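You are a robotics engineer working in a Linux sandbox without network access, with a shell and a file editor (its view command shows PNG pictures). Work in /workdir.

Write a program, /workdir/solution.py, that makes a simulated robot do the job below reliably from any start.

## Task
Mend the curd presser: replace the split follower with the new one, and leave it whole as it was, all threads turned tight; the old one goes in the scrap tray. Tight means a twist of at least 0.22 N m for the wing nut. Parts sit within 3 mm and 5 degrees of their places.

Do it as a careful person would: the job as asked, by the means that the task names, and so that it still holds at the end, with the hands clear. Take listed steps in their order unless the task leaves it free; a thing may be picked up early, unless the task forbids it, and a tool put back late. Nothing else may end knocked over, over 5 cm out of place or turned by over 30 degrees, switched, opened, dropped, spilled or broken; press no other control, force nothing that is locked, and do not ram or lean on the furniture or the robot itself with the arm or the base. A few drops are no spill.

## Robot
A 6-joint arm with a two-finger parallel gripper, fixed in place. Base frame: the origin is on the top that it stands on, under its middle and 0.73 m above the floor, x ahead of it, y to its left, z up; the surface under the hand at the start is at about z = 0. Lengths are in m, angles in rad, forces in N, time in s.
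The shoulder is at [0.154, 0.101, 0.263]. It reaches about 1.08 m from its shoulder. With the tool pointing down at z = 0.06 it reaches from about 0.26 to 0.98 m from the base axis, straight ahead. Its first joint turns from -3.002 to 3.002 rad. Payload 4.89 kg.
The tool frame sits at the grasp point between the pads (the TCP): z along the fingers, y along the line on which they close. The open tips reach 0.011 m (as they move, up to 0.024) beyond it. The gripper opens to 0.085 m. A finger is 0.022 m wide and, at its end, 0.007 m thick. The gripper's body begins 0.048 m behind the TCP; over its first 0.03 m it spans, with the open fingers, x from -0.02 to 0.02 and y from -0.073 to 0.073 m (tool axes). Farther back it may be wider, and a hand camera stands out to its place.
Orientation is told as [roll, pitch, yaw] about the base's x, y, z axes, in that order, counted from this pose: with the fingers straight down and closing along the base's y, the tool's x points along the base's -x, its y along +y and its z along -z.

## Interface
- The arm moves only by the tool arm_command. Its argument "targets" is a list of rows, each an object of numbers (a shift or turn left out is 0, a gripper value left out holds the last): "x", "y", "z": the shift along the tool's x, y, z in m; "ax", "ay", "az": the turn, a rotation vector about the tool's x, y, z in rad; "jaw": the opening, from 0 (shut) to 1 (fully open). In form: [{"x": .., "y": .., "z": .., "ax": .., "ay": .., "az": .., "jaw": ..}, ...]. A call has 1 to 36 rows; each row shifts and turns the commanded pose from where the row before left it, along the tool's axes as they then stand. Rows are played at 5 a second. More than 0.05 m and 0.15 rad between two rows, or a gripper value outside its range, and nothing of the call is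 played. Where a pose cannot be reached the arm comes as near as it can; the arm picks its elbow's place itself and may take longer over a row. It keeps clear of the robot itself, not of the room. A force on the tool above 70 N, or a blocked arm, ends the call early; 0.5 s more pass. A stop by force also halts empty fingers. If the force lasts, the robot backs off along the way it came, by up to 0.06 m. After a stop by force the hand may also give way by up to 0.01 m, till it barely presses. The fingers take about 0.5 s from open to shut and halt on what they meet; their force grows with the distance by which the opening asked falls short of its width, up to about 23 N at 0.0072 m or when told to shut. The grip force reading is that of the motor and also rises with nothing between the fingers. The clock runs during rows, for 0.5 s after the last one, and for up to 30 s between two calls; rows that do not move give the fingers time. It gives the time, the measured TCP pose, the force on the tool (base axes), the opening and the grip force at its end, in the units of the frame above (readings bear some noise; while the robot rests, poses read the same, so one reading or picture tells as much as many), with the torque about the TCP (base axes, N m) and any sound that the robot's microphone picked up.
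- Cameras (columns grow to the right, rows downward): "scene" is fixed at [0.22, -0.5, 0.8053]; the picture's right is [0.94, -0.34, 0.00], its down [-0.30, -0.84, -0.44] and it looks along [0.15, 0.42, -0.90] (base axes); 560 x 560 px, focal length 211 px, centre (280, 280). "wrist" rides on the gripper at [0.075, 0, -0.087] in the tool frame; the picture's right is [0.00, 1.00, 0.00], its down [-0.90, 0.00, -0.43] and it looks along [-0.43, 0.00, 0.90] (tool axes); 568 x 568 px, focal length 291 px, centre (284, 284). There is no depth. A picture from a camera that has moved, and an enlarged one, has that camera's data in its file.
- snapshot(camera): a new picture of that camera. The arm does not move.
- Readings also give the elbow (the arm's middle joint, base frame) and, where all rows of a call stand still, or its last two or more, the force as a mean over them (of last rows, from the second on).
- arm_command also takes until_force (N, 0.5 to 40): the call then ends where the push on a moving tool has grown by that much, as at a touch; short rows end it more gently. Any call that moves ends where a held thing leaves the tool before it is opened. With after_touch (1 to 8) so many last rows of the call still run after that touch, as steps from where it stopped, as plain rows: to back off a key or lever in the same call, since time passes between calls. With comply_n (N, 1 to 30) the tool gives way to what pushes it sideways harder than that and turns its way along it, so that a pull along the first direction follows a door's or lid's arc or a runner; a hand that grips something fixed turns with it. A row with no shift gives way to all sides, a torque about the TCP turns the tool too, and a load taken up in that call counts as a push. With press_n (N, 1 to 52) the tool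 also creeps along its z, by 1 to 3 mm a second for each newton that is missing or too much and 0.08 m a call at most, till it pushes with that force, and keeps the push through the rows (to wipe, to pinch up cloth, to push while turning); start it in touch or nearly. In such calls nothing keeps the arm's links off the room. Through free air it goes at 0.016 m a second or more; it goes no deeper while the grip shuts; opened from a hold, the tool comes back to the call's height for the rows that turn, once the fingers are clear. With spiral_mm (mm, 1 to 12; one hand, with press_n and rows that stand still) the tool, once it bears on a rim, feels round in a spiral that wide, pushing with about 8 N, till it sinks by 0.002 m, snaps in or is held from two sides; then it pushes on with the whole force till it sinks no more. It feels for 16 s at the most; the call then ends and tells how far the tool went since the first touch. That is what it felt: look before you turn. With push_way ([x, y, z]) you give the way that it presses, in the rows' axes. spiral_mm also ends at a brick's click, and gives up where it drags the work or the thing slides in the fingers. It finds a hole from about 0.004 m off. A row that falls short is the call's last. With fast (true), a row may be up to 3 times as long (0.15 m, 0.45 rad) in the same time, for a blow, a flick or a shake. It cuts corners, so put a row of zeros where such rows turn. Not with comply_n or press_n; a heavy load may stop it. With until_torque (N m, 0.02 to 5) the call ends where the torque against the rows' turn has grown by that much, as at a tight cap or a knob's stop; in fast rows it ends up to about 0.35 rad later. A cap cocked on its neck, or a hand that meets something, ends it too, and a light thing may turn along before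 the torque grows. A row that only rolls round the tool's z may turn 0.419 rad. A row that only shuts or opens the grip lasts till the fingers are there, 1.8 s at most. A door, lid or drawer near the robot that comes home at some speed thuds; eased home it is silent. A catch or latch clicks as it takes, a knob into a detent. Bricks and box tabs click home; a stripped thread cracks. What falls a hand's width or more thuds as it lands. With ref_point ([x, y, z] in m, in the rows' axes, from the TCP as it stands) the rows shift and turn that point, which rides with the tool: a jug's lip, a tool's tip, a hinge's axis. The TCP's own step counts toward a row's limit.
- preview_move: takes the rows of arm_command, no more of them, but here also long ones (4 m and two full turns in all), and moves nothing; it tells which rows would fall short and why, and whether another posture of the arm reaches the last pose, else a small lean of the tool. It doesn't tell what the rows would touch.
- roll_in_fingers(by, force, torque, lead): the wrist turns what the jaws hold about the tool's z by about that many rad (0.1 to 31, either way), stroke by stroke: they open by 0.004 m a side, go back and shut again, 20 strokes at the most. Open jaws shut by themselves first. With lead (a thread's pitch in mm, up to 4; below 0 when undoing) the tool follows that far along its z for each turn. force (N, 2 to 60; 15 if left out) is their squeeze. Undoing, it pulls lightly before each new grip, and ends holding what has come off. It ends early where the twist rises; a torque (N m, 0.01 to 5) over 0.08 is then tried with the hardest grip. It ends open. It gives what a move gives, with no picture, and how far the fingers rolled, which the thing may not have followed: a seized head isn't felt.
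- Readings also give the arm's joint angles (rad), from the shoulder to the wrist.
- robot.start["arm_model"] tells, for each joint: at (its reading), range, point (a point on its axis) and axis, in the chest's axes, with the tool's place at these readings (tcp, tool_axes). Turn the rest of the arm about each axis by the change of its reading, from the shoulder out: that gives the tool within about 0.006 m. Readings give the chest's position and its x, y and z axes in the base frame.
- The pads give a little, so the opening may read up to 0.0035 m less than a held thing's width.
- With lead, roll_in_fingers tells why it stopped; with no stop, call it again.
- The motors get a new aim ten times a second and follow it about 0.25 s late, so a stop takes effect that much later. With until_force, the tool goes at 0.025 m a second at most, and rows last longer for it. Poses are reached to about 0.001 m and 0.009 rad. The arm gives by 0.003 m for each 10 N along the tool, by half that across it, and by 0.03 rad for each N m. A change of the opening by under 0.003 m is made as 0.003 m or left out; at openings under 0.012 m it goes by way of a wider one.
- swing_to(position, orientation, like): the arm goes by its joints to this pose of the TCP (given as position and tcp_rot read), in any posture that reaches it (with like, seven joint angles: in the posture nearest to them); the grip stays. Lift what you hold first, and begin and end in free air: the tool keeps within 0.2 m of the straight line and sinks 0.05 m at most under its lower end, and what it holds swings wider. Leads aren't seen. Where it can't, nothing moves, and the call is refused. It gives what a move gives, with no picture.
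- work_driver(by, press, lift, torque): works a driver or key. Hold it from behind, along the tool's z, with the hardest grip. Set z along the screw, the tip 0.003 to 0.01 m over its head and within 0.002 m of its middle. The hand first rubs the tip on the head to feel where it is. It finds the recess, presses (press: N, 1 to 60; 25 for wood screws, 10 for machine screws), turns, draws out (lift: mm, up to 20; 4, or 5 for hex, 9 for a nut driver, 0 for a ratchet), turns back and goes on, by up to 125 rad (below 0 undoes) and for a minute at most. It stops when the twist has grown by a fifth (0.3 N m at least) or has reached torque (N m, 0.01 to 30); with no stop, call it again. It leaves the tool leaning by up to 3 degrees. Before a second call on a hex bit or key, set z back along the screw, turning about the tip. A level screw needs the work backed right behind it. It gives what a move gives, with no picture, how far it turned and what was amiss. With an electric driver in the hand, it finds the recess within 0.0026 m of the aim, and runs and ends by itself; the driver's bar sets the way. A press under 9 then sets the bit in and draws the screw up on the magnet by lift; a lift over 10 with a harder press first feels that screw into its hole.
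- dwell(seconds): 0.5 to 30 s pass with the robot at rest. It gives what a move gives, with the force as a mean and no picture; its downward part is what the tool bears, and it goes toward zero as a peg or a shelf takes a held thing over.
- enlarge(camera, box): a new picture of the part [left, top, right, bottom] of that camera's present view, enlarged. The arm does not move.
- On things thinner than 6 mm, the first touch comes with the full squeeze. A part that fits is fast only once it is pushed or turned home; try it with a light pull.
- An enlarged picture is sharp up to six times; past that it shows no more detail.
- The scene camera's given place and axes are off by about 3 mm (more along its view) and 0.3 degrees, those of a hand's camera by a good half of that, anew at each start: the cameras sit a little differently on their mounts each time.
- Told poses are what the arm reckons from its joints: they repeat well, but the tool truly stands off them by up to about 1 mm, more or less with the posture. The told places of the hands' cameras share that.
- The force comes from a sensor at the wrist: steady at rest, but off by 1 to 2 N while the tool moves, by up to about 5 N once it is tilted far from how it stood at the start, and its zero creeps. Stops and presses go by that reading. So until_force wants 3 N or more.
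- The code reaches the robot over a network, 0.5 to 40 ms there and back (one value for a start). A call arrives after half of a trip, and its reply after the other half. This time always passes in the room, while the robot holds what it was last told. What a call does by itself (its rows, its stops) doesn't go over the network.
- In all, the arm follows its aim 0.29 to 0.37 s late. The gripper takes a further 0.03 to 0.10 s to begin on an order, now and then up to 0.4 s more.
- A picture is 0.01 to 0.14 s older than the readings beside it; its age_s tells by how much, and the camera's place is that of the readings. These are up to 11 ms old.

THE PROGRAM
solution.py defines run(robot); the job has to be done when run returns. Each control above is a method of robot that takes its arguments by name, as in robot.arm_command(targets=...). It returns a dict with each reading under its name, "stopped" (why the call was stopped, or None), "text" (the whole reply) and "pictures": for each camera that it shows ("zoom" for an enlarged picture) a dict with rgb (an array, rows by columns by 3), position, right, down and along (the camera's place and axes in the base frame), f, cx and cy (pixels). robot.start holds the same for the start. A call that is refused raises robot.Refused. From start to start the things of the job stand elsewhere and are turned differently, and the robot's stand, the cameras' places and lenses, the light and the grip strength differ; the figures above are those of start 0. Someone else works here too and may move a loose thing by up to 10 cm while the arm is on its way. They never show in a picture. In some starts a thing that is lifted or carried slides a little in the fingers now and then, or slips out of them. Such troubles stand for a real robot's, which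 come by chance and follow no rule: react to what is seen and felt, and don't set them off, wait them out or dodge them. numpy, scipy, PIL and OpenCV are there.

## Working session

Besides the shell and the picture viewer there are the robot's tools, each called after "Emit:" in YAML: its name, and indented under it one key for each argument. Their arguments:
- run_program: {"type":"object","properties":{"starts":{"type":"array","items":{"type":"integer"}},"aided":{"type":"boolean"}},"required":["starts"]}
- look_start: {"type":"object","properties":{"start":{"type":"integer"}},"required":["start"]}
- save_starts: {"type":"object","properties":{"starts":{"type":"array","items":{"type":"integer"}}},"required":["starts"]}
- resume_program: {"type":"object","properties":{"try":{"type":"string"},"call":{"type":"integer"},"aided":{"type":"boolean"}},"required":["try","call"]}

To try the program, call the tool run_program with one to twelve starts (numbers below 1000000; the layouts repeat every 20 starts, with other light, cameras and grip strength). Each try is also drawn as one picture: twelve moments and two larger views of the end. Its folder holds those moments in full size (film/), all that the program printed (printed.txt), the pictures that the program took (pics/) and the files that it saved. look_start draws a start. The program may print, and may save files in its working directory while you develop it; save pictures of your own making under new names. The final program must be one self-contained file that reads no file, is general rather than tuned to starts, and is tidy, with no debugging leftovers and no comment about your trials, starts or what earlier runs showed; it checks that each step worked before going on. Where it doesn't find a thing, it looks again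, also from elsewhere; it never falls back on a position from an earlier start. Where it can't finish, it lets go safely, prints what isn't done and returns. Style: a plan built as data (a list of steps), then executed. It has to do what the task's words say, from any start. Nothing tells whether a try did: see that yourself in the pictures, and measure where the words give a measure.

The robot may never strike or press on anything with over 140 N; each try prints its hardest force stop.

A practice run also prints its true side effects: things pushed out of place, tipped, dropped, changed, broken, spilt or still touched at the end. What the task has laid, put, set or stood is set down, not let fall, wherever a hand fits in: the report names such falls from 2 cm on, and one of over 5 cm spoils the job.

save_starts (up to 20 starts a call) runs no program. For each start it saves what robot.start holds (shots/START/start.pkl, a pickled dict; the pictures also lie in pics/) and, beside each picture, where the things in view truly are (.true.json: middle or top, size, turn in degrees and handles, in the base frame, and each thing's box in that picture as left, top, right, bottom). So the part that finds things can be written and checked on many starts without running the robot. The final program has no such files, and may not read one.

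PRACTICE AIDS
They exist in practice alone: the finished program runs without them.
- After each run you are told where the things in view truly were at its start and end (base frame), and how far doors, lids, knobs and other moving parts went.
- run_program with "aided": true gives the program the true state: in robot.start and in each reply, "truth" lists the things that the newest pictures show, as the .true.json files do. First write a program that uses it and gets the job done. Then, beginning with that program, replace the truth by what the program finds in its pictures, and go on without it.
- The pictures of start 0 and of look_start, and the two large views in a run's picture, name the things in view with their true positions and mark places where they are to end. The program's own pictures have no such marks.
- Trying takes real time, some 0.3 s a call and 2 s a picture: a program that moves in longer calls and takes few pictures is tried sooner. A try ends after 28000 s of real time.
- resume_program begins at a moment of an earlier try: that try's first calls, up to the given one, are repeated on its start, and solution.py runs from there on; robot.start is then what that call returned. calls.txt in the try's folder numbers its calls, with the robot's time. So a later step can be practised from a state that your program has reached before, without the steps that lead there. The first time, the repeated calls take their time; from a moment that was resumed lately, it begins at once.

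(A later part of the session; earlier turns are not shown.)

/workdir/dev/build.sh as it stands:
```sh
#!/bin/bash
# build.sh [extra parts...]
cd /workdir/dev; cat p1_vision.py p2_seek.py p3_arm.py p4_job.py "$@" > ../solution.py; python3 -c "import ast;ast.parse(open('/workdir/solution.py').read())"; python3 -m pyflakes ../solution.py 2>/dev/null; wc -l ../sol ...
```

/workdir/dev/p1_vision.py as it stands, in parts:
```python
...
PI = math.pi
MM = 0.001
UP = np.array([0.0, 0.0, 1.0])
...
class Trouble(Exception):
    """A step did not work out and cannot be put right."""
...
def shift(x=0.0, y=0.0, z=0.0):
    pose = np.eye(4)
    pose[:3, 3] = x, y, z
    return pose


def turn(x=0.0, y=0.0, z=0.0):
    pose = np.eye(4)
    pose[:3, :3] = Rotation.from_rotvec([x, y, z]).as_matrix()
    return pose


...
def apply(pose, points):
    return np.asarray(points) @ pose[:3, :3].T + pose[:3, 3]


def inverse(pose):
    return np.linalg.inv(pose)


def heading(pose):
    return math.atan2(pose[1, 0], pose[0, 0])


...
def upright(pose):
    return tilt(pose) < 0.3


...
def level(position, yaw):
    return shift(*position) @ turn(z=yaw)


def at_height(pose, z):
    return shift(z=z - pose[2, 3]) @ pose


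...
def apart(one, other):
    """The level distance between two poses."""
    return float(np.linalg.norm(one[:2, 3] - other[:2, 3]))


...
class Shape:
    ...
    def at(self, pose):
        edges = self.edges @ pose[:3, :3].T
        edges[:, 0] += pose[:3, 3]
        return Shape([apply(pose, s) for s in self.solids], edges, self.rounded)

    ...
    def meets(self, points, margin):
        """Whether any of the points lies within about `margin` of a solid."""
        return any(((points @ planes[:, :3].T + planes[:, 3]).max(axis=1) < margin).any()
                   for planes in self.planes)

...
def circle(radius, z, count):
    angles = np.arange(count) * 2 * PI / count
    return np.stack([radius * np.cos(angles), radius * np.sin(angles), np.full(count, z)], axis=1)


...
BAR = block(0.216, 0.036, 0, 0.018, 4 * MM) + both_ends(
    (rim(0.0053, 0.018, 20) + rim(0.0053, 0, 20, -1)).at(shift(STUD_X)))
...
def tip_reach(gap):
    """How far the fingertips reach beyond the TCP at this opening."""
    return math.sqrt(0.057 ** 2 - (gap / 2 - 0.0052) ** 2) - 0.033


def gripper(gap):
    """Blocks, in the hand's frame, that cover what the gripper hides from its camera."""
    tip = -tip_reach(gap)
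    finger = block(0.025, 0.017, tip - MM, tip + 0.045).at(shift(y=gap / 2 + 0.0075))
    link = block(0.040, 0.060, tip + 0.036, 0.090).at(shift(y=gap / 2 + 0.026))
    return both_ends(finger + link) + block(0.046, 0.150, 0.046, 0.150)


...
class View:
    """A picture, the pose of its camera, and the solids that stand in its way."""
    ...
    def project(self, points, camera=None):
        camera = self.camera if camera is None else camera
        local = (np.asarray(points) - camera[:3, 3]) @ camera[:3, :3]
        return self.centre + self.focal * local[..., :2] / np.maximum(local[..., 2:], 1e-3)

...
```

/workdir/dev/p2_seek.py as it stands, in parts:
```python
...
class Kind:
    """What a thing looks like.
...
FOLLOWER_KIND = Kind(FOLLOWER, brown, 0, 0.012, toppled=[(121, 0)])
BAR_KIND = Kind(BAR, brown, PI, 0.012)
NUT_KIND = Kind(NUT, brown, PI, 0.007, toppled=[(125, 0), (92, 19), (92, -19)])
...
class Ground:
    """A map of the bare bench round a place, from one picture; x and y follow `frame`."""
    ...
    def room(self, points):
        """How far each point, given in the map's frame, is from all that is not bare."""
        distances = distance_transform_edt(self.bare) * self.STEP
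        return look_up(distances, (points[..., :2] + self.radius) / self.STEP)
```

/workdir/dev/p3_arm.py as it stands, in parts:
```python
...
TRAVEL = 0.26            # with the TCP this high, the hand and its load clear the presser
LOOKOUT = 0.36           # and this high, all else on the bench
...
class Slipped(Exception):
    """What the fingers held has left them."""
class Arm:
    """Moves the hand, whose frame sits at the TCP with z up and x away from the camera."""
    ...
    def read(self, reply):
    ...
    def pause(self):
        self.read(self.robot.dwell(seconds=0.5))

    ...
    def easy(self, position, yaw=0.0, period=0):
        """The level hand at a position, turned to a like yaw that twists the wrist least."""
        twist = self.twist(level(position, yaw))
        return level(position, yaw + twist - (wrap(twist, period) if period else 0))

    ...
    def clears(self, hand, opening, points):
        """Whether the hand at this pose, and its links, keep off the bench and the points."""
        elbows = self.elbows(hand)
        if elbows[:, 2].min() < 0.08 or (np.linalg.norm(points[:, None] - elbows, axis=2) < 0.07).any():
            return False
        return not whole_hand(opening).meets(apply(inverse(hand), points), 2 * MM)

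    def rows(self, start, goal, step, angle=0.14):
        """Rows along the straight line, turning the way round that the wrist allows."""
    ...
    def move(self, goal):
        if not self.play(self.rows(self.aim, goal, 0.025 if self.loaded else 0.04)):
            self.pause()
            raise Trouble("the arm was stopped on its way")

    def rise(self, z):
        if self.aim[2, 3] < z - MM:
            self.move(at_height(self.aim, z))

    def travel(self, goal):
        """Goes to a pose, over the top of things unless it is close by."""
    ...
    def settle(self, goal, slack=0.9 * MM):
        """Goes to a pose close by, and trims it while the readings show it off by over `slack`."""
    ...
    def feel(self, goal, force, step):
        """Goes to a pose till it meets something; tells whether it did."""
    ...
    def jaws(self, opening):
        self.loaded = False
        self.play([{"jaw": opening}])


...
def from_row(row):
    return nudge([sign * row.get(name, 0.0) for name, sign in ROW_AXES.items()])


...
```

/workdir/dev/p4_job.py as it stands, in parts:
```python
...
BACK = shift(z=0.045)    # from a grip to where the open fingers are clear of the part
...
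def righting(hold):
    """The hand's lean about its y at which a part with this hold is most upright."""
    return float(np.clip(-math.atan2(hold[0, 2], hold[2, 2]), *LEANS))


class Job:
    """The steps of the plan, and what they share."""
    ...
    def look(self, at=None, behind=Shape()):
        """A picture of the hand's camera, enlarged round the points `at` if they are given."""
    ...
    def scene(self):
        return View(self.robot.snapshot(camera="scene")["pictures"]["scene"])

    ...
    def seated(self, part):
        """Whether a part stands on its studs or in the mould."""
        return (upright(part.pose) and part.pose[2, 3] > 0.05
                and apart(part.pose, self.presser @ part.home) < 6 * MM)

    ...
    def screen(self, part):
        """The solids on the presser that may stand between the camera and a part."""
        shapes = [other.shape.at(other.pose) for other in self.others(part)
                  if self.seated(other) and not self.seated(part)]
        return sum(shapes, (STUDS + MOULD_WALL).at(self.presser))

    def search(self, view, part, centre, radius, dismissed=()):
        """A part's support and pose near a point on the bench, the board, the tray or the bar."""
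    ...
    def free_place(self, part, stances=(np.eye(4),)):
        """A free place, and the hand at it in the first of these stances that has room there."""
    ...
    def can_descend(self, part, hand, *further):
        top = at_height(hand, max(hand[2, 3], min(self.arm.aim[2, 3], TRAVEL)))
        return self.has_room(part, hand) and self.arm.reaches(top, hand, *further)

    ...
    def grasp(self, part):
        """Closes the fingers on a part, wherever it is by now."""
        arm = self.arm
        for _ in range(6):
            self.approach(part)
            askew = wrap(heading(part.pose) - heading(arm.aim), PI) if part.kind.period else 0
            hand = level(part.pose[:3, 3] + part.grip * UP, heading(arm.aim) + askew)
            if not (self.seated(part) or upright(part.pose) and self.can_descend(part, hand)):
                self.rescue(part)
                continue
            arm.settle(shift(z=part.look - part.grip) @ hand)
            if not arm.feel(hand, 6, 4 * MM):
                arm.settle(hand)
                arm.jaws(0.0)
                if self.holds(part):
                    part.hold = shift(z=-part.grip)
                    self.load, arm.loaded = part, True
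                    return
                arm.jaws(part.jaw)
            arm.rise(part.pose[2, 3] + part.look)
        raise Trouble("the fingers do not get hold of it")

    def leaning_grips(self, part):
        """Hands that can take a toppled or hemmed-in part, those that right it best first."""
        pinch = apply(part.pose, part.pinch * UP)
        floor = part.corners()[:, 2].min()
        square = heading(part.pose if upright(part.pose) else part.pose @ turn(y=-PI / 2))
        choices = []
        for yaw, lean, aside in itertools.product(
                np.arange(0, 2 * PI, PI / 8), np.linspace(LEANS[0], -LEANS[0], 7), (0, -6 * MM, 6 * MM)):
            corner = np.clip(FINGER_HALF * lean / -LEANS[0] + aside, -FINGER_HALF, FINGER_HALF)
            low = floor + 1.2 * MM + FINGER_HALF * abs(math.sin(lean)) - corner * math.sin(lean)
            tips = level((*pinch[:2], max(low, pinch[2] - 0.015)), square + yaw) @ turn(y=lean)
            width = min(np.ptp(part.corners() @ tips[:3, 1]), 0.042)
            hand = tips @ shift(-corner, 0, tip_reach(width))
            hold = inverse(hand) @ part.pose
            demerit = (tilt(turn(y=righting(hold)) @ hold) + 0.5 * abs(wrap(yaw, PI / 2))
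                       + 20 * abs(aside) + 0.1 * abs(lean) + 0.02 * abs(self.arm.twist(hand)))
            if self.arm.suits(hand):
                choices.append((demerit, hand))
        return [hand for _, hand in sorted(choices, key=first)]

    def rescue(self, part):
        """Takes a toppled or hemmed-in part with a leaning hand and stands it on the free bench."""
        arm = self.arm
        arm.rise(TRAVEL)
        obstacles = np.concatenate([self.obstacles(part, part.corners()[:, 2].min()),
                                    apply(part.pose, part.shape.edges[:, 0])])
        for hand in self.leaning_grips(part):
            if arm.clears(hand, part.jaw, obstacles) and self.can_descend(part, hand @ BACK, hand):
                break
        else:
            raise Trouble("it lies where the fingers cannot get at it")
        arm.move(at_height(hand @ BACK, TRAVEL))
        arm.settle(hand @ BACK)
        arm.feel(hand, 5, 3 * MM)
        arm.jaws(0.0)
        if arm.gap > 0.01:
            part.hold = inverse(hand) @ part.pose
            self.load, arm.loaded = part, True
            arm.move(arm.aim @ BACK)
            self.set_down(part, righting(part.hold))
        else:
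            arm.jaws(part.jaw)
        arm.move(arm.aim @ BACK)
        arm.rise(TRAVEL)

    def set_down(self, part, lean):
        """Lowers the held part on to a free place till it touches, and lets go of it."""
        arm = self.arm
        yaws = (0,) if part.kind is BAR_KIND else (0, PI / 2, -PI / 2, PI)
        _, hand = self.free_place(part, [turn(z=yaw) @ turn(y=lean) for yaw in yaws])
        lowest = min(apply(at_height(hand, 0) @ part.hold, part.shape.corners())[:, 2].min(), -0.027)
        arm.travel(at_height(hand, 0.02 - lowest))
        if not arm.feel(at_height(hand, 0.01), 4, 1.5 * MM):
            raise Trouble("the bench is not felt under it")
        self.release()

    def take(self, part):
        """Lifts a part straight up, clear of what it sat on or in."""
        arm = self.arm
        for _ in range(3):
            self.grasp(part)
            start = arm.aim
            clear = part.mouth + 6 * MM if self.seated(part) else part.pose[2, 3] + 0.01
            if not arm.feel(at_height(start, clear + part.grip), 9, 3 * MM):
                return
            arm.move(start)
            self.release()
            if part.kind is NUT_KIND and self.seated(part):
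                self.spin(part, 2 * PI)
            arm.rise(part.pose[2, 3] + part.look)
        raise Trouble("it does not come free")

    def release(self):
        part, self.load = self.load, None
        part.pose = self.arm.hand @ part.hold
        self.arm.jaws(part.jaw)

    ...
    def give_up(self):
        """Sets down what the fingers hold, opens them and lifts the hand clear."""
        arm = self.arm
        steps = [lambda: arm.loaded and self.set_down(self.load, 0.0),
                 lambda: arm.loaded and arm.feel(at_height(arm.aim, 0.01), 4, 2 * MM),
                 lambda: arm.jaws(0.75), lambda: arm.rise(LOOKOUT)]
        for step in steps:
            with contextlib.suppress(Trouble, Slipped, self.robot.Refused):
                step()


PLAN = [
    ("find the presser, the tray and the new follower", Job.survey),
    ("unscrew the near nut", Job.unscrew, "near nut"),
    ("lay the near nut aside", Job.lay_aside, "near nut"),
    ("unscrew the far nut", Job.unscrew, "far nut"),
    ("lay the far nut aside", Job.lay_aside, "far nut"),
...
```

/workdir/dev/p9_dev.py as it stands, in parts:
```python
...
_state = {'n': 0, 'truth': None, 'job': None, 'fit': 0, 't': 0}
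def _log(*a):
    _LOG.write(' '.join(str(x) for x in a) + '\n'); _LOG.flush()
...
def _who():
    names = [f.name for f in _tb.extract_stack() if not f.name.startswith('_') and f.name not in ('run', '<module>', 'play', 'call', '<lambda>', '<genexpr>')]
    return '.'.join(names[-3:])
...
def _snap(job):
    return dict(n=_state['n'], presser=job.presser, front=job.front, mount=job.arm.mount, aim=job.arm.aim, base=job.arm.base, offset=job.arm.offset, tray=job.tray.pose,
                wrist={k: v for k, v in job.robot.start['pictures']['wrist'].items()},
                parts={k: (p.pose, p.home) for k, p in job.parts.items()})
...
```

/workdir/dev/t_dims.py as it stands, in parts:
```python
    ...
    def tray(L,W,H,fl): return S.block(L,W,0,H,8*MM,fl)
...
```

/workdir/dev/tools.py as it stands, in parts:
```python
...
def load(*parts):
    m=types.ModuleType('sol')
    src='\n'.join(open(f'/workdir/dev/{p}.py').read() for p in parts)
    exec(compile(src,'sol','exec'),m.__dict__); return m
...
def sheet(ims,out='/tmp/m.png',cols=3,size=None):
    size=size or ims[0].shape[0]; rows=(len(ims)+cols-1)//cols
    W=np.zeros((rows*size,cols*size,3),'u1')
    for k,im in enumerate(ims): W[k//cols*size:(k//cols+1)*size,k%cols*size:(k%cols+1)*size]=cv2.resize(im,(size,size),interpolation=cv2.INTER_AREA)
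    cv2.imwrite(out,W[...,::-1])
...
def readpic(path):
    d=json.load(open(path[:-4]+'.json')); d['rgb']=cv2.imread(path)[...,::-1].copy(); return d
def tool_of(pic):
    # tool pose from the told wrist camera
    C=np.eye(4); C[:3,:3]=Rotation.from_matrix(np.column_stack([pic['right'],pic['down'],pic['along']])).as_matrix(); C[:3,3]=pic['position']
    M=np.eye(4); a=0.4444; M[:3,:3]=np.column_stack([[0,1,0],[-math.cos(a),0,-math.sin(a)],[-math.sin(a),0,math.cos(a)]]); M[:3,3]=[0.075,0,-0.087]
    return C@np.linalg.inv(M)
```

```bash
cd /workdir/dev; python3 - <<'EOF'
s=open('p2_seek.py').read()
s=s.replace("BAR_KIND = Kind(BAR, brown, PI, 0.012)","BAR_KIND = Kind(BAR, brown, PI, 0.012, toppled=[(90, 0)])")
open('p2_seek.py','w').write(s)
s=open('p4_job.py').read()
s=s.replace("""            if not (self.seated(part) or upright(part.pose) and self.can_descend(part, hand)):
                self.rescue(part)
                continue
""","""            if part.kind is BAR_KIND and abs(part.pose[2, 1]) > 0.9 and self.tip_over(part):
                continue
            if not (self.seated(part) or upright(part.pose) and self.can_descend(part, hand)):
                self.rescue(part)
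                continue
""")
s=s.replace('''    def leaning_grips(self, part):''','''    def tip_over(self, bar):
        """Pushes a bar that stands on its edge over on to a face; tells whether there was room."""
        arm = self.arm
        corners = bar.corners()
        top = (*corners.mean(axis=0)[:2], corners[:, 2].max() - 5 * MM + tip_reach(0))
        hand = arm.easy(top, heading(bar.pose), PI)
        obstacles = self.obstacles(bar, corners[:, 2].min())
        for side in (1, -1):
            start, end = hand @ shift(y=-0.028 * side), hand @ shift(y=0.015 * side)
            fallen = BAR.at(at_height(hand, corners[:, 2].min()) @ shift(y=0.027 * side))
            if not fallen.meets(obstacles, 5 * MM) and all(
                    arm.clears(pose, 0.0, obstacles) for pose in (start, end)):
                arm.jaws(0.0)
                arm.travel(start @ BACK)
                if not arm.feel(start, 5, 3 * MM):
                    arm.feel(end, 8, 3 * MM)
                arm.rise(TRAVEL)
                return True
        return False

    def leaning_grips(self, part):''')
s=s.replace("""        arm.move(at_height(hand @ BACK, TRAVEL))
        arm.settle(hand @ BACK)
        arm.feel(hand, 5, 3 * MM)
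        arm.jaws(0.0)
        if arm.gap > 0.01:
            part.hold = inverse(hand) @ part.pose
            self.load, arm.loaded = part, True
            arm.move(arm.aim @ BACK)
            self.set_down(part, righting(part.hold))
""","""        part.hold = inverse(hand) @ part.pose
        aside = self.aside(part, righting(part.hold))
        arm.travel(at_height(hand @ BACK, TRAVEL))
        arm.settle(hand @ BACK)
        arm.feel(hand, 5, 3 * MM)
        arm.jaws(0.0)
        if arm.gap > 0.01:
            self.load, arm.loaded = part, True
            arm.move(arm.aim @ BACK)
            self.set_down(aside)
""")
a=s.index("    def set_down(self"); b=s.index("    def take(self")
s=s[:a]+'''    def aside(self, part, lean):
        """The hand with this lean at a free place, by choice leaning across the arm's reach."""
        yaws = (0,) if part.kind is BAR_KIND else (PI / 2, -PI / 2, 0, PI)
        return self.free_place(part, [turn(z=yaw) @ turn(y=lean) for yaw in yaws])[1]

    def set_down(self, hand):
        """Lowers the held part at the place of `hand` till it touches, and lets go of it."""
        arm, part = self.arm, self.load
        lowest = min(apply(at_height(hand, 0) @ part.hold, part.shape.corners())[:, 2].min(), -0.027)
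        arm.travel(at_height(hand, 0.02 - lowest))
        if not arm.feel(at_height(hand, 0.01), 4, 1.5 * MM):
            raise Trouble("the bench is not felt under it")
        self.release()

'''+s[b:]
s=s.replace("lambda: arm.loaded and self.set_down(self.load, 0.0),","lambda: arm.loaded and self.set_down(self.aside(self.load, 0.0)),")
open('p4_job.py','w').write(s)
EOF
cat > x_risky.py <<'EOF'

# deliberate drops over the presser and the tray, for practising the recovery
_DROP = dict(p=0.6, kinds=dict(nut=0.5, bar=1, follower=1), rng=None, job=None, tell=False, n=0, done=set())
_Job_init = Job.__init__
def _init(self, robot):
    _Job_init(self, robot); _DROP['job'] = self
    _DROP['rng'] = np.random.default_rng(int(_time.time() * 1000) % 2**31)
Job.__init__ = _init
_play = Arm.play
def _dplay(self, rows, **options):
    job = _DROP['job']
    if self.loaded and not options and job.load is not None and 'x' in rows[0] and 'rescue' not in [f.name for f in _tb.extract_stack()]:
        name = [n for n, p in job.parts.items() if p is job.load][0]; kind = name.split()[-1]
        pose, risky = self.aim, []
        for k, r in enumerate(rows):
            new = pose @ from_row(r); rel = apply(inverse(job.presser), new[:3, 3])
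            m = dict(nut=0.0, bar=0.02, follower=0.04)[kind]
            over = abs(rel[0]) < 0.115 + m and abs(rel[1]) < 0.075 + m
            if kind == 'follower':
                rel = np.abs(apply(inverse(job.tray.pose), new[:3, 3])); over = over or (rel[0] < 0.13 and rel[1] < 0.12 and (rel[0] > 0.04 or rel[1] > 0.03))
            if over and apart(new, pose) > 0.008 and k < len(rows) - 1: risky.append(k)
            pose = new
        key = (name, _state.get('step'))
        if risky and key not in _DROP['done']:
            _DROP['done'].add(key)
            if _DROP['rng'].random() < _DROP['p'] * _DROP['kinds'].get(kind, 0):
                k = int(_DROP['rng'].choice(risky))
                part = [dict(r) for r in rows[:k + 2]]; part[k]['jaw'] = 0.85
                self.loaded = False
                _play(self, part)
                rel = apply(inverse(job.presser), self.hand[:3, 3]) * 1e3
                print(f"DROP {name} at rel {rel.round().tolist()} in {_who()}")
                job.robot.dwell(seconds=1.5); self.pause()
                here = self.aim = self.hand
                _shots(job, kind)
                self.travel(here)
                raise Slipped()
    return _play(self, rows, **options)
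Arm.play = _dplay
def _shots(job, kind):
    arm = job.arm; _DROP['n'] += 1; views = []
    here = arm.hand[:3, 3] * [1, 1, 0]
    for yaw in (0, PI / 2, -PI / 2):
        arm.travel(arm.easy(here + (LOOKOUT if yaw else TRAVEL) * UP) @ turn(z=yaw))
        v = job.look(); views.append(dict(focal=v.focal, centre=v.centre, camera=v.camera, solids=v.screen.solids, png=cv2.imencode('.png', v.rgb.astype('u1')[..., ::-1])[1], truth=_state['truth']))
    job.scene()
    L = {(t['name'], tuple(np.round(t['centre'], 2))): t for tr in [v['truth'] for v in views] + [_state['truth']] for t in tr if kind in t['name'] and 'centre' in t}
    _log('   LANDED', _DROP['n'], [(t['name'], (apply(inverse(job.presser), t['centre']) * 1e3).round().astype(int).tolist(), 'tilt', t['tilt']) for t in L.values()])
    _pickle.dump(dict(views=views, kind=kind, name=[n for n, p in job.parts.items() if p is job.load][0], snap=_snap(job), truth=list(L.values())), open(f"drop_{_DROP['n']}.pkl", 'wb'))
def _mark(step, k):
    def _f(job, *a):
        _state['step'] = k; step(job, *a)
    return _f
PLAN[:] = [(w, _mark(s, k), *r) for k, (w, s, *r) in enumerate(PLAN)][:12]
_print1 = print
def print(*a):
    if 'slipped' in str(a[0]) or 'DROP' in str(a[0]) or 'Not done' in str(a[0]): _log('##', *a)
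    else: _print1(*a)
EOF
./build.sh p9_dev.py x_risky.py
```

```text
1687 ../solution.py
```

Emit:
run_program:
  starts: [0,1,2,3,4,5,6,7,8,9,10,11]
  aided: true

```text
start 0: the program ran to its end; ended at 377 s after 244 calls; force stops 0; side effects: none; picture: runs/030_start0/film.png
truly, at the start (base frame, m): curd mould middle [0.3, -0.42, 0.062], turned -90.0 degrees; new follower middle [0.135, -0.546, 0.033], turned -158.0 degrees; cross bar middle [0.3, -0.42, 0.147], turned -90.0 degrees; wing nut middle [0.3, -0.335, 0.166], turned -90.0 degrees; wing nut middle [0.3, -0.505, 0.166], turned -90.0 degrees; split follower middle [0.3, -0.42, 0.105], turned -90.0 degrees; scrap top [0.405, -0.15, 0.004], turned -90.0 degrees
truly, at the end (base frame, m): curd mould middle [0.3, -0.42, 0.062], turned -90.0 degrees; new follower middle [0.135, -0.546, 0.033], turned -158.0 degrees; cross bar middle [0.3, -0.42, 0.147], turned -90.0 degrees; wing nut middle [0.13, -0.419, 0.011], turned -90.0 degrees; wing nut middle [0.131, -0.679, 0.011], turned 90.0 degrees; split follower middle [0.3, -0.42, 0.105], turned -90.0 degrees; scrap top [0.405, -0.15, 0.004], turned -90.0 degrees
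[377s] Could not lay the cross bar aside: there is no free place on the bench.
end at 376.7 calls 244

start 1: the program ran to its end; ended at 408 s after 285 calls; force stops 0; side effects: none; picture: runs/030_start1/film.png
truly, at the start (base frame, m): curd mould middle [0.25, -0.47, 0.062], turned -90.0 degrees; new follower middle [0.121, -0.676, 0.033], turned 158.0 degrees; cross bar middle [0.25, -0.47, 0.147], turned -90.0 degrees; wing nut middle [0.25, -0.385, 0.166], turned -90.0 degrees; wing nut middle [0.25, -0.555, 0.166], turned -90.0 degrees; split follower middle [0.25, -0.47, 0.105], turned -90.0 degrees; scrap top [0.355, -0.2, 0.004], turned -90.0 degrees; scrap tray middle [0.355, -0.2, 0.015], turned -90.0 degrees
truly, at the end (base frame, m): curd mould middle [0.25, -0.47, 0.062], turned -90.0 degrees; new follower middle [0.03, -0.697, 0.033], turned 160.0 degrees; cross bar middle [0.131, -0.569, 0.009], turned -48.0 degrees; wing nut middle [0.053, -0.443, 0.008], turned 18.0 degrees; wing nut middle [0.068, -0.569, 0.011], turned -4.0 degrees; split follower middle [0.25, -0.47, 0.105], turned -90.0 degrees; scrap top [0.355, -0.2, 0.004], turned -90.0 degrees
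[408s] Could not lay the cross bar aside: there is no free place on the bench.
end at 407.5 calls 285

start 2: the program ran to its end; ended at 304 s after 213 calls; force stops 0; side effects: none; picture: runs/030_start2/film.png
truly, at the start (base frame, m): curd mould middle [0.2, -0.57, 0.062], turned -90.0 degrees; new follower middle [0.178, -0.83, 0.033], turned 125.0 degrees; cross bar middle [0.2, -0.57, 0.147], turned -90.0 degrees; wing nut middle [0.2, -0.485, 0.166], turned -90.0 degrees; wing nut middle [0.2, -0.655, 0.166], turned -90.0 degrees; split follower middle [0.2, -0.57, 0.105], turned -90.0 degrees; scrap top [0.305, -0.3, 0.004], turned -90.0 degrees; scrap tray middle [0.305, -0.3, 0.015], turned -90.0 degrees
truly, at the end (base frame, m): curd mould middle [0.2, -0.57, 0.062], turned -90.0 degrees; new follower middle [0.178, -0.83, 0.033], turned 125.0 degrees; cross bar middle [0.2, -0.57, 0.147], turned -90.0 degrees; wing nut middle [0.031, -0.571, 0.008], turned -90.0 degrees; wing nut middle [0.2, -0.655, 0.166], turned -90.0 degrees; split follower middle [0.2, -0.57, 0.105], turned -90.0 degrees; scrap top [0.305, -0.3, 0.004], turned -90.0 degrees
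[304s] Could not lay the near nut aside: the arm cannot get there.
end at 303.8 calls 212

start 3: the program ran to its end; ended at 743 s after 573 calls; force stops 0; side effects: none; picture: runs/030_start3/film.png
truly, at the start (base frame, m): curd mould middle [0.25, -0.42, 0.062], turned -90.0 degrees; new follower middle [0.23, -0.65, 0.033], turned 169.0 degrees; cross bar middle [0.25, -0.42, 0.147], turned -90.0 degrees; wing nut middle [0.25, -0.335, 0.166], turned -90.0 degrees; wing nut middle [0.25, -0.505, 0.166], turned -90.0 degrees; split follower middle [0.25, -0.42, 0.105], turned -90.0 degrees; scrap top [0.355, -0.15, 0.004], turned -90.0 degrees
truly, at the end (base frame, m): curd mould middle [0.25, -0.42, 0.062], turned -90.0 degrees; new follower middle [0.25, -0.42, 0.105], turned 121.0 degrees; cross bar middle [0.25, -0.421, 0.147], turned -90.0 degrees; wing nut middle [0.25, -0.335, 0.174], turned 90.0 degrees; wing nut middle [0.25, -0.505, 0.166], turned -121.0 degrees; split follower middle [0.354, -0.15, 0.037], turned -90.0 degrees; scrap tray middle [0.355, -0.15, 0.015], turned -90.0 degrees; leaflet middle [0.516, -0.596, 0.133], turned -84.0 degrees
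end at 742.6 calls 573

start 4: the program ran to its end; ended at 632 s after 427 calls; force stops 0; side effects: none; picture: runs/030_start4/film.png
truly, at the start (base frame, m): curd mould middle [0.3, -0.52, 0.062], turned -90.0 degrees; new follower middle [0.205, -0.75, 0.033], turned 0.0 degrees; cross bar middle [0.3, -0.52, 0.147], turned -90.0 degrees; wing nut middle [0.3, -0.435, 0.166], turned -90.0 degrees; wing nut middle [0.3, -0.605, 0.166], turned -90.0 degrees; split follower middle [0.3, -0.52, 0.105], turned -90.0 degrees; scrap top [0.405, -0.25, 0.004], turned -90.0 degrees; scrap tray middle [0.405, -0.25, 0.015], turned -90.0 degrees
truly, at the end (base frame, m): curd mould middle [0.3, -0.52, 0.062], turned -90.0 degrees; new follower middle [0.205, -0.75, 0.033], turned 0.0 degrees; cross bar middle [0.301, -0.521, 0.147], turned -90.0 degrees; wing nut middle [0.131, -0.52, 0.011], turned -90.0 degrees; wing nut middle [0.13, -0.619, 0.011], turned 90.0 degrees; split follower middle [0.301, -0.521, 0.105], turned -90.0 degrees; scrap top [0.405, -0.25, 0.004], turned -90.0 degrees; leaflet middle [0.512, -0.791, 0.133], turned -90.0 degrees; scrap tray middle [0.405, -0.25, 0.015], turned -90.0 degrees
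[632s] Could not lay the cross bar aside: it does not show where it should be.
end at 632.0 calls 427

start 5: the program ran to its end; ended at 774 s after 593 calls; force stops 0; side effects: cp split was dropped, not set down; picture: runs/030_start5/film.png
truly, at the start (base frame, m): curd mould middle [0.3, -0.52, 0.062], turned -90.0 degrees; new follower middle [0.217, -0.822, 0.033], turned -50.0 degrees; cross bar middle [0.3, -0.52, 0.147], turned -90.0 degrees; wing nut middle [0.3, -0.435, 0.166], turned -90.0 degrees; wing nut middle [0.3, -0.605, 0.166], turned -90.0 degrees; split follower middle [0.3, -0.52, 0.105], turned -90.0 degrees; scrap top [0.405, -0.25, 0.004], turned -90.0 degrees; scrap tray middle [0.405, -0.25, 0.015], turned -90.0 degrees
truly, at the end (base frame, m): curd mould middle [0.299, -0.521, 0.062], turned -89.0 degrees; new follower middle [0.217, -0.822, 0.033], turned -50.0 degrees; cross bar middle [0.04, -0.7, 0.009], turned -90.0 degrees; wing nut middle [0.13, -0.521, 0.011], turned 90.0 degrees; wing nut middle [0.13, -0.62, 0.011], turned 90.0 degrees; split follower middle [0.298, -0.522, 0.105], turned -87.0 degrees; scrap top [0.405, -0.25, 0.004], turned -90.0 degrees
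[774s] Could not put the split follower in the scrap tray: it lies where the fingers cannot get at it.
end at 773.7 calls 593

start 6: the program ran to its end; ended at 209 s after 135 calls; force stops 0; side effects: none; picture: runs/030_start6/film.png
truly, at the start (base frame, m): curd mould middle [0.57, 0.2, 0.062], turned 0.0 degrees; new follower middle [0.811, 0.202, 0.033], turned -72.0 degrees; cross bar middle [0.57, 0.2, 0.147], turned 0.0 degrees; wing nut middle [0.485, 0.2, 0.166], turned 0.0 degrees; wing nut middle [0.655, 0.2, 0.166], turned 0.0 degrees; split follower middle [0.57, 0.2, 0.105], turned 0.0 degrees; scrap top [0.3, 0.305, 0.004], turned 0.0 degrees
truly, at the end (base frame, m): curd mould middle [0.57, 0.2, 0.062], turned 0.0 degrees; new follower middle [0.811, 0.202, 0.033], turned -72.0 degrees; cross bar middle [0.57, 0.2, 0.147], turned 0.0 degrees; wing nut middle [0.514, 0.11, 0.008], turned -165.0 degrees; wing nut middle [0.655, 0.2, 0.166], turned 0.0 degrees; split follower middle [0.57, 0.2, 0.105], turned 0.0 degrees; scrap top [0.3, 0.305, 0.004], turned 0.0 degrees
[209s] Could not lay the near nut aside: it lies where the fingers cannot get at it.
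end at 209.1 calls 135

start 7: the program ran to its end; ended at 710 s after 558 calls; force stops 0; side effects: none; picture: runs/030_start7/film.png
truly, at the start (base frame, m): curd mould middle [0.25, -0.52, 0.062], turned -90.0 degrees; new follower middle [0.225, -0.781, 0.033], turned 170.0 degrees; cross bar middle [0.25, -0.52, 0.147], turned -90.0 degrees; wing nut middle [0.25, -0.435, 0.166], turned -90.0 degrees; wing nut middle [0.25, -0.605, 0.166], turned -90.0 degrees; split follower middle [0.25, -0.52, 0.105], turned -90.0 degrees; scrap top [0.355, -0.25, 0.004], turned -90.0 degrees; scrap tray middle [0.355, -0.25, 0.015], turned -90.0 degrees
truly, at the end (base frame, m): 
[710s] Could not put the cross bar on the studs: the fingers do not get hold of it.
end at 709.6 calls 558

start 8: the program ran to its end; ended at 727 s after 531 calls; force stops 0; side effects: none; picture: runs/030_start8/film.png
truly, at the start (base frame, m): curd mould middle [0.3, -0.52, 0.062], turned -90.0 degrees; new follower middle [0.296, -0.768, 0.033], turned -22.0 degrees; cross bar middle [0.3, -0.52, 0.147], turned -90.0 degrees; wing nut middle [0.3, -0.435, 0.166], turned -90.0 degrees; wing nut middle [0.3, -0.605, 0.166], turned -90.0 degrees; split follower middle [0.3, -0.52, 0.105], turned -90.0 degrees; scrap top [0.405, -0.25, 0.004], turned -90.0 degrees
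truly, at the end (base frame, m): curd mould middle [0.3, -0.52, 0.062], turned -90.0 degrees; new follower middle [0.288, -0.702, 0.035], turned -36.0 degrees; cross bar middle [0.13, -0.81, 0.009], turned -90.0 degrees; wing nut middle [0.13, -0.52, 0.011], turned -90.0 degrees; wing nut middle [0.13, -0.62, 0.011], turned -90.0 degrees; split follower middle [0.406, -0.249, 0.037], turned -169.0 degrees; scrap top [0.405, -0.25, 0.004], turned -90.0 degrees; leaflet middle [0.54, -0.866, 0.133], turned -73.0 degrees
[727s] Could not put the new follower in the mould: it does not show where it should be.
end at 727.1 calls 531

start 9: the program ran to its end; ended at 627 s after 444 calls; force stops 1, the hardest at 70 N; side effects: none; picture: runs/030_start9/film.png
truly, at the start (base frame, m): curd mould middle [0.25, -0.52, 0.062], turned -90.0 degrees; new follower middle [0.167, -0.843, 0.033], turned 116.0 degrees; cross bar middle [0.25, -0.52, 0.147], turned -90.0 degrees; wing nut middle [0.25, -0.435, 0.166], turned -90.0 degrees; wing nut middle [0.25, -0.605, 0.166], turned -90.0 degrees; split follower middle [0.25, -0.52, 0.105], turned -90.0 degrees; scrap top [0.355, -0.25, 0.004], turned -90.0 degrees
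truly, at the end (base frame, m): curd mould middle [0.25, -0.52, 0.062], turned -90.0 degrees; new follower middle [0.167, -0.843, 0.033], turned 116.0 degrees; cross bar middle [0.25, -0.52, 0.147], turned -90.0 degrees; wing nut middle [0.08, -0.52, 0.011], turned -90.0 degrees; wing nut middle [0.08, -0.62, 0.011], turned -90.0 degrees; split follower middle [0.25, -0.52, 0.105], turned -90.0 degrees; scrap top [0.355, -0.25, 0.004], turned -90.0 degrees
[627s] Could not lay the cross bar aside: the arm was stopped on its way.
end at 627.0 calls 444

start 10: the program ran to its end; ended at 850 s after 589 calls; force stops 0; side effects: none; picture: runs/030_start10/film.png
truly, at the start (base frame, m): curd mould middle [0.25, -0.52, 0.062], turned -90.0 degrees; new follower middle [0.255, -0.801, 0.033], turned 163.0 degrees; cross bar middle [0.25, -0.52, 0.147], turned -90.0 degrees; wing nut middle [0.25, -0.605, 0.166], turned -90.0 degrees; split follower middle [0.25, -0.52, 0.105], turned -90.0 degrees; scrap top [0.355, -0.25, 0.004], turned -90.0 degrees; scrap tray middle [0.355, -0.25, 0.015], turned -90.0 degrees
truly, at the end (base frame, m): curd mould middle [0.25, -0.52, 0.062], turned -90.0 degrees; new follower middle [0.255, -0.801, 0.033], turned 163.0 degrees; cross bar middle [0.077, -0.601, 0.015], turned -102.0 degrees; wing nut middle [0.072, -0.517, 0.011], turned 77.0 degrees; wing nut middle [0.031, -0.616, 0.009], turned -15.0 degrees; split follower middle [0.25, -0.52, 0.105], turned -90.0 degrees; scrap top [0.355, -0.25, 0.004], turned -90.0 degrees
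[850s] Could not lay the cross bar aside: it does not show where it should be.
end at 849.5 calls 583

start 11: the program ran to its end; ended at 586 s after 414 calls; force stops 0; side effects: none; picture: runs/030_start11/film.png
truly, at the start (base frame, m): curd mould middle [0.25, -0.42, 0.062], turned -90.0 degrees; new follower middle [0.248, -0.658, 0.033], turned -62.0 degrees; cross bar middle [0.25, -0.42, 0.147], turned -90.0 degrees; wing nut middle [0.25, -0.505, 0.166], turned -90.0 degrees; split follower middle [0.25, -0.42, 0.105], turned -90.0 degrees; scrap top [0.355, -0.15, 0.004], turned -90.0 degrees
truly, at the end (base frame, m): curd mould middle [0.25, -0.42, 0.062], turned -90.0 degrees; new follower middle [0.255, -0.598, 0.036], turned -83.0 degrees; cross bar middle [0.08, -0.71, 0.009], turned -90.0 degrees; wing nut middle [0.08, -0.42, 0.011], turned -90.0 degrees; wing nut middle [0.08, -0.52, 0.011], turned -90.0 degrees; split follower middle [0.356, -0.15, 0.037], turned -90.0 degrees; scrap top [0.355, -0.15, 0.004], turned -90.0 degrees; leaflet middle [0.54, -0.684, 0.133], turned -85.0 degrees
[586s] Could not put the new follower in the mould: it does not show where it should be.
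end at 586.1 calls 414
```

```bash
cd /workdir; for s in 0 1 2 3 4 5 6 7 8 9 10 11; do echo "== $s"; grep -h "LANDED\|## DROP\|Could not" runs/030_start$s/log.txt | cut -c1-200; done
```

```text
== 0
## Could not lay the cross bar aside: there is no free place on the bench.
== 1
## DROP cross bar at rel [55.0, -80.0, 260.0] in lower.travel.move
   LANDED 1 [('cross bar', [99, -118, 9], 'tilt', 180)]
## Could not lay the cross bar aside: there is no free place on the bench.
== 2
## DROP near nut at rel [-63.0, -43.0, 260.0] in lower.travel.move
   LANDED 1 [('wing nut', [-104, -92, 9], 'tilt', 90), ('wing nut', [85, 0, 166], 'tilt', 0)]
## Could not lay the near nut aside: the arm cannot get there.
== 3
## DROP near nut at rel [-63.0, -42.0, 260.0] in lower.travel.move
   LANDED 1 [('wing nut', [31, -268, 11], 'tilt', 0), ('wing nut', [85, 0, 166], 'tilt', 0)]
== 4
## DROP cross bar at rel [28.0, -40.0, 260.0] in lower.travel.move
   LANDED 1 [('cross bar', [0, 0, 147], 'tilt', 0)]
## Could not lay the cross bar aside: it does not show where it should be.
== 5
## DROP far nut at rel [94.0, -97.0, 259.0] in lower.travel.move
   LANDED 1 [('wing nut', [1, -169, 11], 'tilt', 0), ('wing nut', [88, -32, 32], 'tilt', 125)]
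## DROP split follower at rel [-38.0, 31.0, 260.0] in tray_floor.travel.move
   LANDED 2 [('new follower', [302, -83, 33], 'tilt', 0), ('split follower', [2, 1, 105], 'tilt', 0)]
## Could not put the split follower in the scrap tray: it lies where the fingers cannot get at it.
== 6
## DROP near nut at rel [-43.0, -86.0, 259.0] in lower.travel.move
   LANDED 1 [('wing nut', [-56, -90, 8], 'tilt', 125), ('wing nut', [85, 0, 166], 'tilt', 0)]
## Could not lay the near nut aside: it lies where the fingers cannot get at it.
== 7
## DROP new follower at rel [118.0, -12.0, 261.0] in lower.travel.move
   LANDED 1 [('new follower', [213, 16, 33], 'tilt', 0), ('split follower', [-271, 105, 37], 'tilt', 0)]
## DROP cross bar at rel [41.0, -25.0, 260.0] in lower.travel.move
   LANDED 2 [('cross bar', [18, -135, 9], 'tilt', 180)]
## Could not put the cross bar on the studs: the fingers do not get hold of it.
== 8
## DROP split follower at rel [-116.0, 96.0, 259.0] in tray_floor.travel.move
   LANDED 1 [('new follower', [247, -4, 33], 'tilt', 0), ('split follower', [-98, 194, 33], 'tilt', 122)]
## DROP new follower at rel [99.0, -1.0, 260.0] in lower.travel.move
   LANDED 2 [('new follower', [181, -12, 35], 'tilt', 2), ('split follower', [-272, 106, 37], 'tilt', 0)]
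## Could not put the new follower in the mould: it does not show where it should be.
== 9
## DROP cross bar at rel [28.0, -41.0, 259.0] in lower.travel.move
   LANDED 1 [('cross bar', [0, 0, 147], 'tilt', 0)]
## Could not lay the cross bar aside: the arm was stopped on its way.
== 10
## DROP far nut at rel [92.0, -73.0, 260.0] in lower.travel.move
   LANDED 1 [('wing nut', [-1, -170, 11], 'tilt', 0), ('wing nut', [274, -201, 9], 'tilt', 90)]
## DROP cross bar at rel [124.0, -72.0, 260.0] in lower.travel.move
   LANDED 2 [('cross bar', [79, -174, 15], 'tilt', 22)]
## Could not lay the cross bar aside: it does not show where it should be.
== 11
## DROP new follower at rel [119.0, 0.0, 261.0] in lower.travel.move
   LANDED 1 [('new follower', [178, 5, 36], 'tilt', 4), ('split follower', [-270, 107, 37], 'tilt', 0)]
## Could not put the new follower in the mould: it does not show where it should be.
```

```bash
cd /workdir; tail -25 runs/030_start0/log.txt | cut -c1-200; ls runs/030_start0/pics | tail -8; cat dev/t_ground.py
```

```text
225 enlarge check_hold.look.picture 
   FIT15 nut lower.check_hold.best_fit s0.99 of1 (130.5 -680.3 20.5 y-89.8 p-0.3 r-0.1) inhand(-0.4 0.0 -24.6 y0.2 p-0.3 r0.1) TRUE [131, -680] z21 y90.0 t0
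226 t353.8 lower.settle.move n1 p 130.7 -681.0 34.0 r 0 7 -1571 j7 -0.09 F[-0.5, 0.3, 0.0] Tz0.02 g18.1  
227 t356.1 carry.lower.feel n13{'until_force': 4} p 130.8 -680.9 24.5 r 0 7 -1571 j7 -0.09 F[-0.3, 0.4, 0.8] Tz0.01 g18.1 stopped in row 9: the force on the tool changed by as much as was asked; the c
228 t357.1 lower.feel.pause n0 p 130.8 -680.8 24.6 r 0 7 -1571 j7 -0.09 F[-0.1, 0.4, 0.6] Tz0.01 g18.1  
229 t358.6 carry.release.jaws n1 p 130.8 -680.8 24.5 r 0 7 -1571 j7 -0.09 F[-0.1, 0.3, 0.3] Tz0.01 g51.3  
230 t359.4 lay_aside.carry.move n1 p 130.6 -680.8 50.9 r 0 7 -1571 j7 -0.09 F[0.1, 0.1, 0.6] Tz0.0 g51.3  
231 t360.4 view_at.look.pause n0 p 130.7 -680.8 50.9 r 0 7 -1571 j7 -0.09 F[-0.1, 0.1, 0.5] Tz-0.01 g51.3  
232 enlarge view_at.look.picture 
   FIT16 nut carry.view_at.best_fit s1.00 of1 (130.7 -679.7 0.0 y-89.8 p0.0 r0.0)  TRUE [131, -679] z0 y90.0 t0
## Done: lay the far nut aside.
233 t362.4 travel.rise.move n6 p 130.9 -681.0 259.3 r 0 7 -1571 j7 -0.09 F[0.0, 0.6, 0.4] Tz-0.01 g51.3  
234 preview_move free_places.travel.reaches every row is in reach
235 t364.9 free_places.travel.move n9 p 301.2 -420.3 420.2 r 2 0 -524 j7 -0.81 F[0.0, 0.5, 0.4] Tz-0.01 g51.3  
236 t365.9 free_places.look.pause n0 p 301.0 -420.6 420.0 r 0 0 -524 j7 -0.81 F[0.3, 0.1, 0.2] Tz0.0 g51.3  
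237 snapshot free_places.look.picture 
238 t368.2 free_places.travel.move n8 p 300.9 -420.7 419.7 r -1 0 525 j7 -1.86 F[0.0, 0.6, 0.3] Tz-0.01 g51.3  
239 t369.2 free_places.look.pause n0 p 300.9 -420.6 419.7 r -2 0 524 j7 -1.85 F[0.0, 0.3, 0.3] Tz0.0 g51.3  
240 snapshot free_places.look.picture 
241 t374.6 free_places.travel.move n23 p 300.8 -420.7 419.8 r 0 0 -2618 j7 1.29 F[-0.3, 0.4, 0.1] Tz-0.01 g51.3  
242 t375.6 free_places.look.pause n0 p 300.8 -420.7 419.8 r 0 0 -2616 j7 1.29 F[-0.5, 0.4, 0.2] Tz-0.01 g51.3  
243 snapshot free_places.look.picture 
244 t376.7 give_up.jaws n1 p 300.8 -420.7 419.8 r 0 0 -2616 j7 1.28 F[-0.5, 0.0, 0.0] Tz-0.01 g64.0  
## Could not lay the cross bar aside: there is no free place on the bench.
## Not done: lay the cross bar aside; put the split follower in the scrap tray; put the new follower in the mould; put the cross bar on the studs; put the far nut on its stud; screw the far nut down; 
270_zoom.json
270_zoom.png
275_wrist.json
275_wrist.png
278_wrist.json
278_wrist.png
282_wrist.json
282_wrist.png
from tools import *
import re
S=load('p1_vision','p2_seek')
ims=[]
for run in sys.argv[1:]:
    d=f'/workdir/runs/{run}/'
    L=open(d+'log.txt').read()
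    m=re.search(r'CAL \((\S+) (\S+) \S+ y(\S+)',L); P=S.level((float(m[1])/1e3,float(m[2])/1e3,0),0 if abs(float(m[3]))<5 else -math.pi/2)
    fs=[f for f in sorted(glob.glob(d+'pics/*_wrist.png')) if 0.43<json.load(open(f[:-4]+'.json'))['position'][2]<0.52]
    for f in (fs[-2:] if run.endswith('t1') else fs[-1:]):
        pic=readpic(f); hand=tool_of(pic)@np.diag([-1.,1,-1,1]); v=S.View(pic,None,S.gripper(0.051).at(hand))
        g=S.Ground(v,P,0.5); im=pic['rgb'].copy()
        px=v.project(S.apply(P,g.cells[::2,::2][g.bare[::2,::2]]))
        for p in px: cv2.circle(im,(int(p[0]),int(p[1])),0,(0,255,0),-1)
        ims.append(im)
sheet(ims,cols=3,size=568)
```

```bash
cd /workdir/dev; cat > t_free.py <<'EOF'
from tools import *
import re
S=load('p1_vision','p2_seek')
ims=[]
d=f'/workdir/runs/{sys.argv[1]}/'; n=int(sys.argv[2]) if len(sys.argv)>2 else 3
L=open(d+'log.txt').read()
m=re.search(r'CAL \((\S+) (\S+) \S+ y(\S+)',L); P=S.level((float(m[1])/1e3,float(m[2])/1e3,0),0 if abs(float(m[3]))<5 else -math.pi/2)
fs=[f for f in sorted(glob.glob(d+'pics/*_wrist.png')) if 0.48<json.load(open(f[:-4]+'.json'))['position'][2]<0.52]
for f in fs[-n:]:
    pic=readpic(f); hand=tool_of(pic)@np.diag([-1.,1,-1,1]); v=S.View(pic,None,S.gripper(0.051).at(hand))
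    g=S.Ground(v,P,0.55); im=pic['rgb'].copy()
    px=v.project(S.apply(P,g.cells[::2,::2][g.bare[::2,::2]]))
    for p in px: cv2.circle(im,(int(p[0]),int(p[1])),0,(0,255,0),-1)
    ims.append(im)
sheet(ims,cols=3,size=568)
EOF
python3 t_free.py 030_start0
```

```text
(no output)
```

View /tmp/m.png

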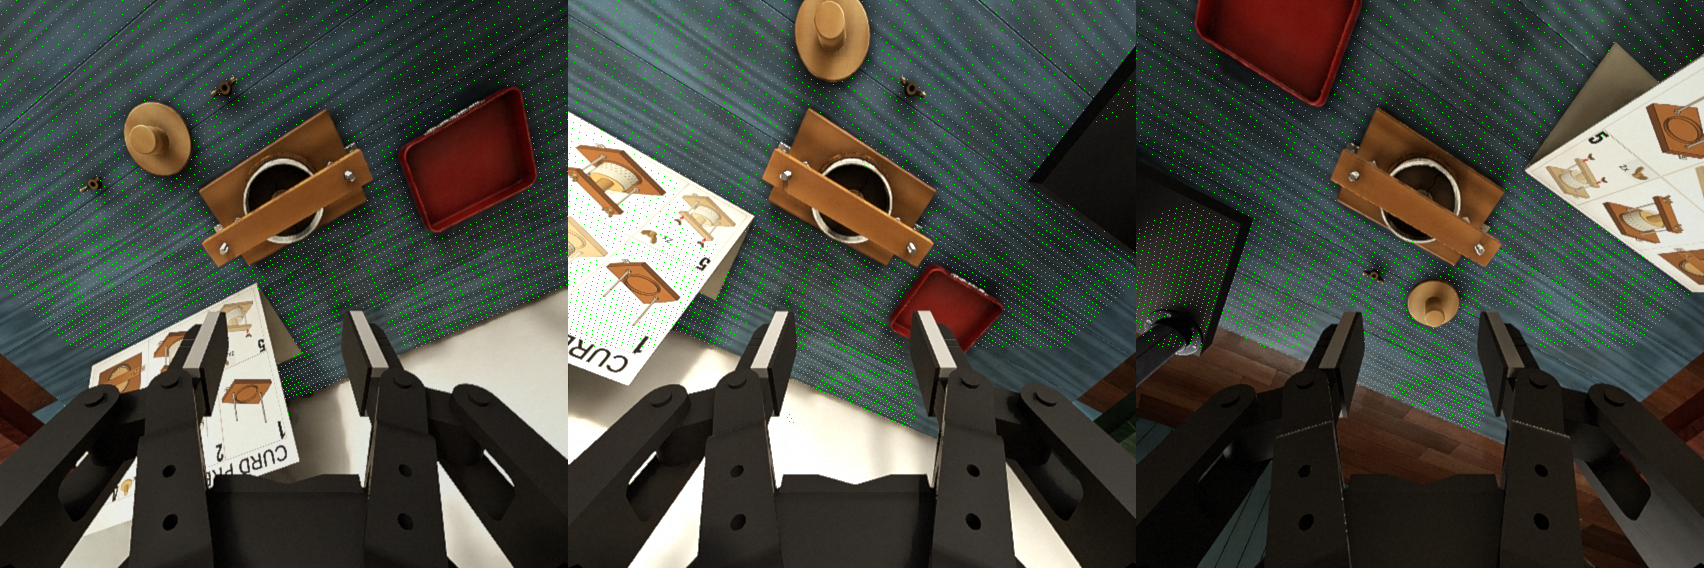

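```bash
cd /workdir/dev; cat > t_free2.py <<'EOF'
from tools import *
import re
S=load('p1_vision','p2_seek')
ims=[]
d=f'/workdir/runs/{sys.argv[1]}/'; n=int(sys.argv[2]) if len(sys.argv)>2 else 3
st=pickle.load(open(sorted(glob.glob(d+'state_*.pkl'))[-1],'rb')); P=st['presser']; print(st['front'],st['base'])
fs=[f for f in sorted(glob.glob(d+'pics/*_wrist.png')) if 0.48<json.load(open(f[:-4]+'.json'))['position'][2]<0.52]
for f in fs[-n:]:
    pic=readpic(f); hand=tool_of(pic)@np.diag([-1.,1,-1,1]); v=S.View(pic,None,S.gripper(0.051).at(hand))
    g=S.Ground(v,P,0.55)
    line=np.linspace([-.088,0,0],[.088,0,0],9)
    room=g.room(g.cells[:,:,None]+line).min(axis=2)
    im=np.zeros(g.bare.shape+(3,),'u1'); im[g.bare]=(90,90,90); im[room>0.04]=(0,120,0); im[room>0.055]=(0,255,0)
    ims.append(cv2.resize(im[::-1],(560,560),interpolation=cv2.INTER_NEAREST))
sheet(ims,cols=3,size=560)
EOF
python3 t_free2.py 030_start0
```

```text
-1 [0.06 0.  ]
```

View /tmp/m.png

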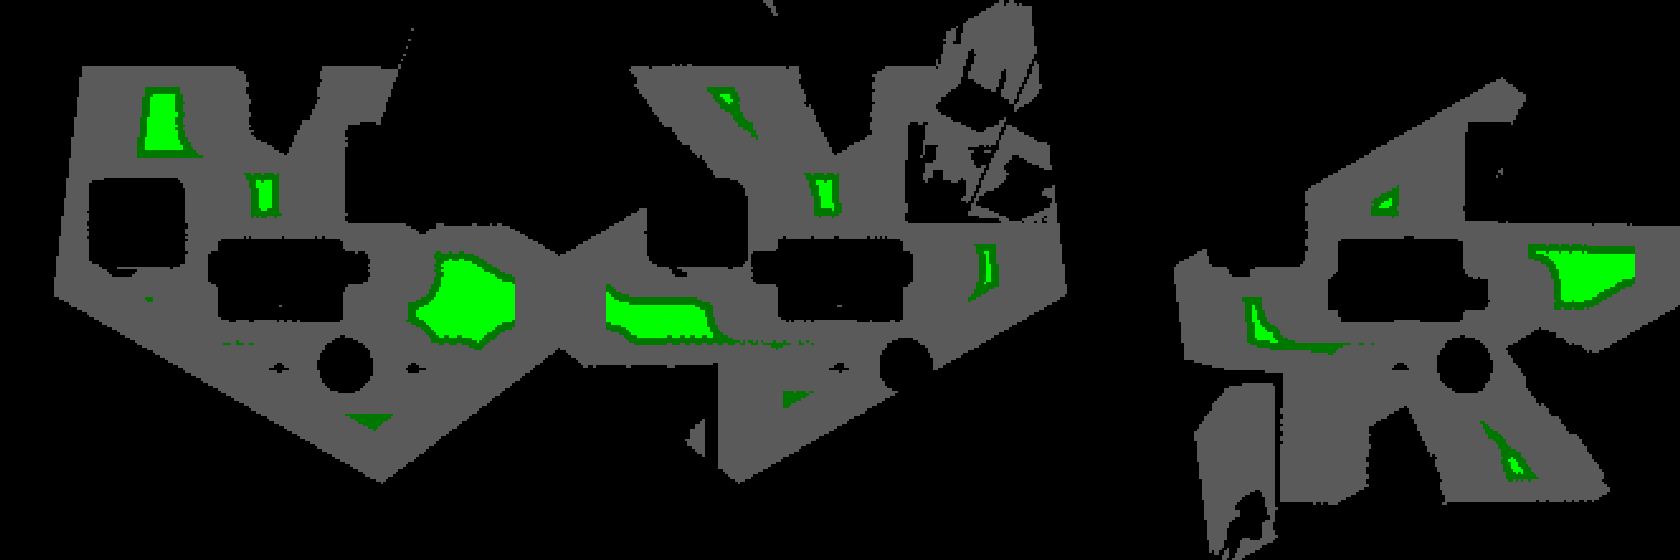

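```bash
cd /workdir/dev; cat > t_free3.py <<'EOF'
from tools import *
import re
S=load('p1_vision','p2_seek')
ims=[]
for run in sys.argv[1:]:
    d=f'/workdir/runs/{run}/'
    st=pickle.load(open(sorted(glob.glob(d+'state_*.pkl'))[0],'rb')); P=st['presser']
    f=[f for f in sorted(glob.glob(d+'pics/*_wrist.png')) if 0.43<json.load(open(f[:-4]+'.json'))['position'][2]<0.46][0]
    pic=readpic(f); hand=tool_of(pic)@np.diag([-1.,1,-1,1]); v=S.View(pic,None,S.gripper(0.085).at(hand))
    g=S.Ground(v,P,0.55); im=pic['rgb'].copy()
    px=v.project(S.apply(P,g.cells[::2,::2][g.bare[::2,::2]]))
    for p in px: cv2.circle(im,(int(p[0]),int(p[1])),0,(0,255,0),-1)
    ims.append(im)
sheet(ims,cols=3,size=500)
EOF
python3 t_free3.py 030_start0 030_start2 030_start6 030_start3 030_start4 030_start11
```

```text
(no output)
```

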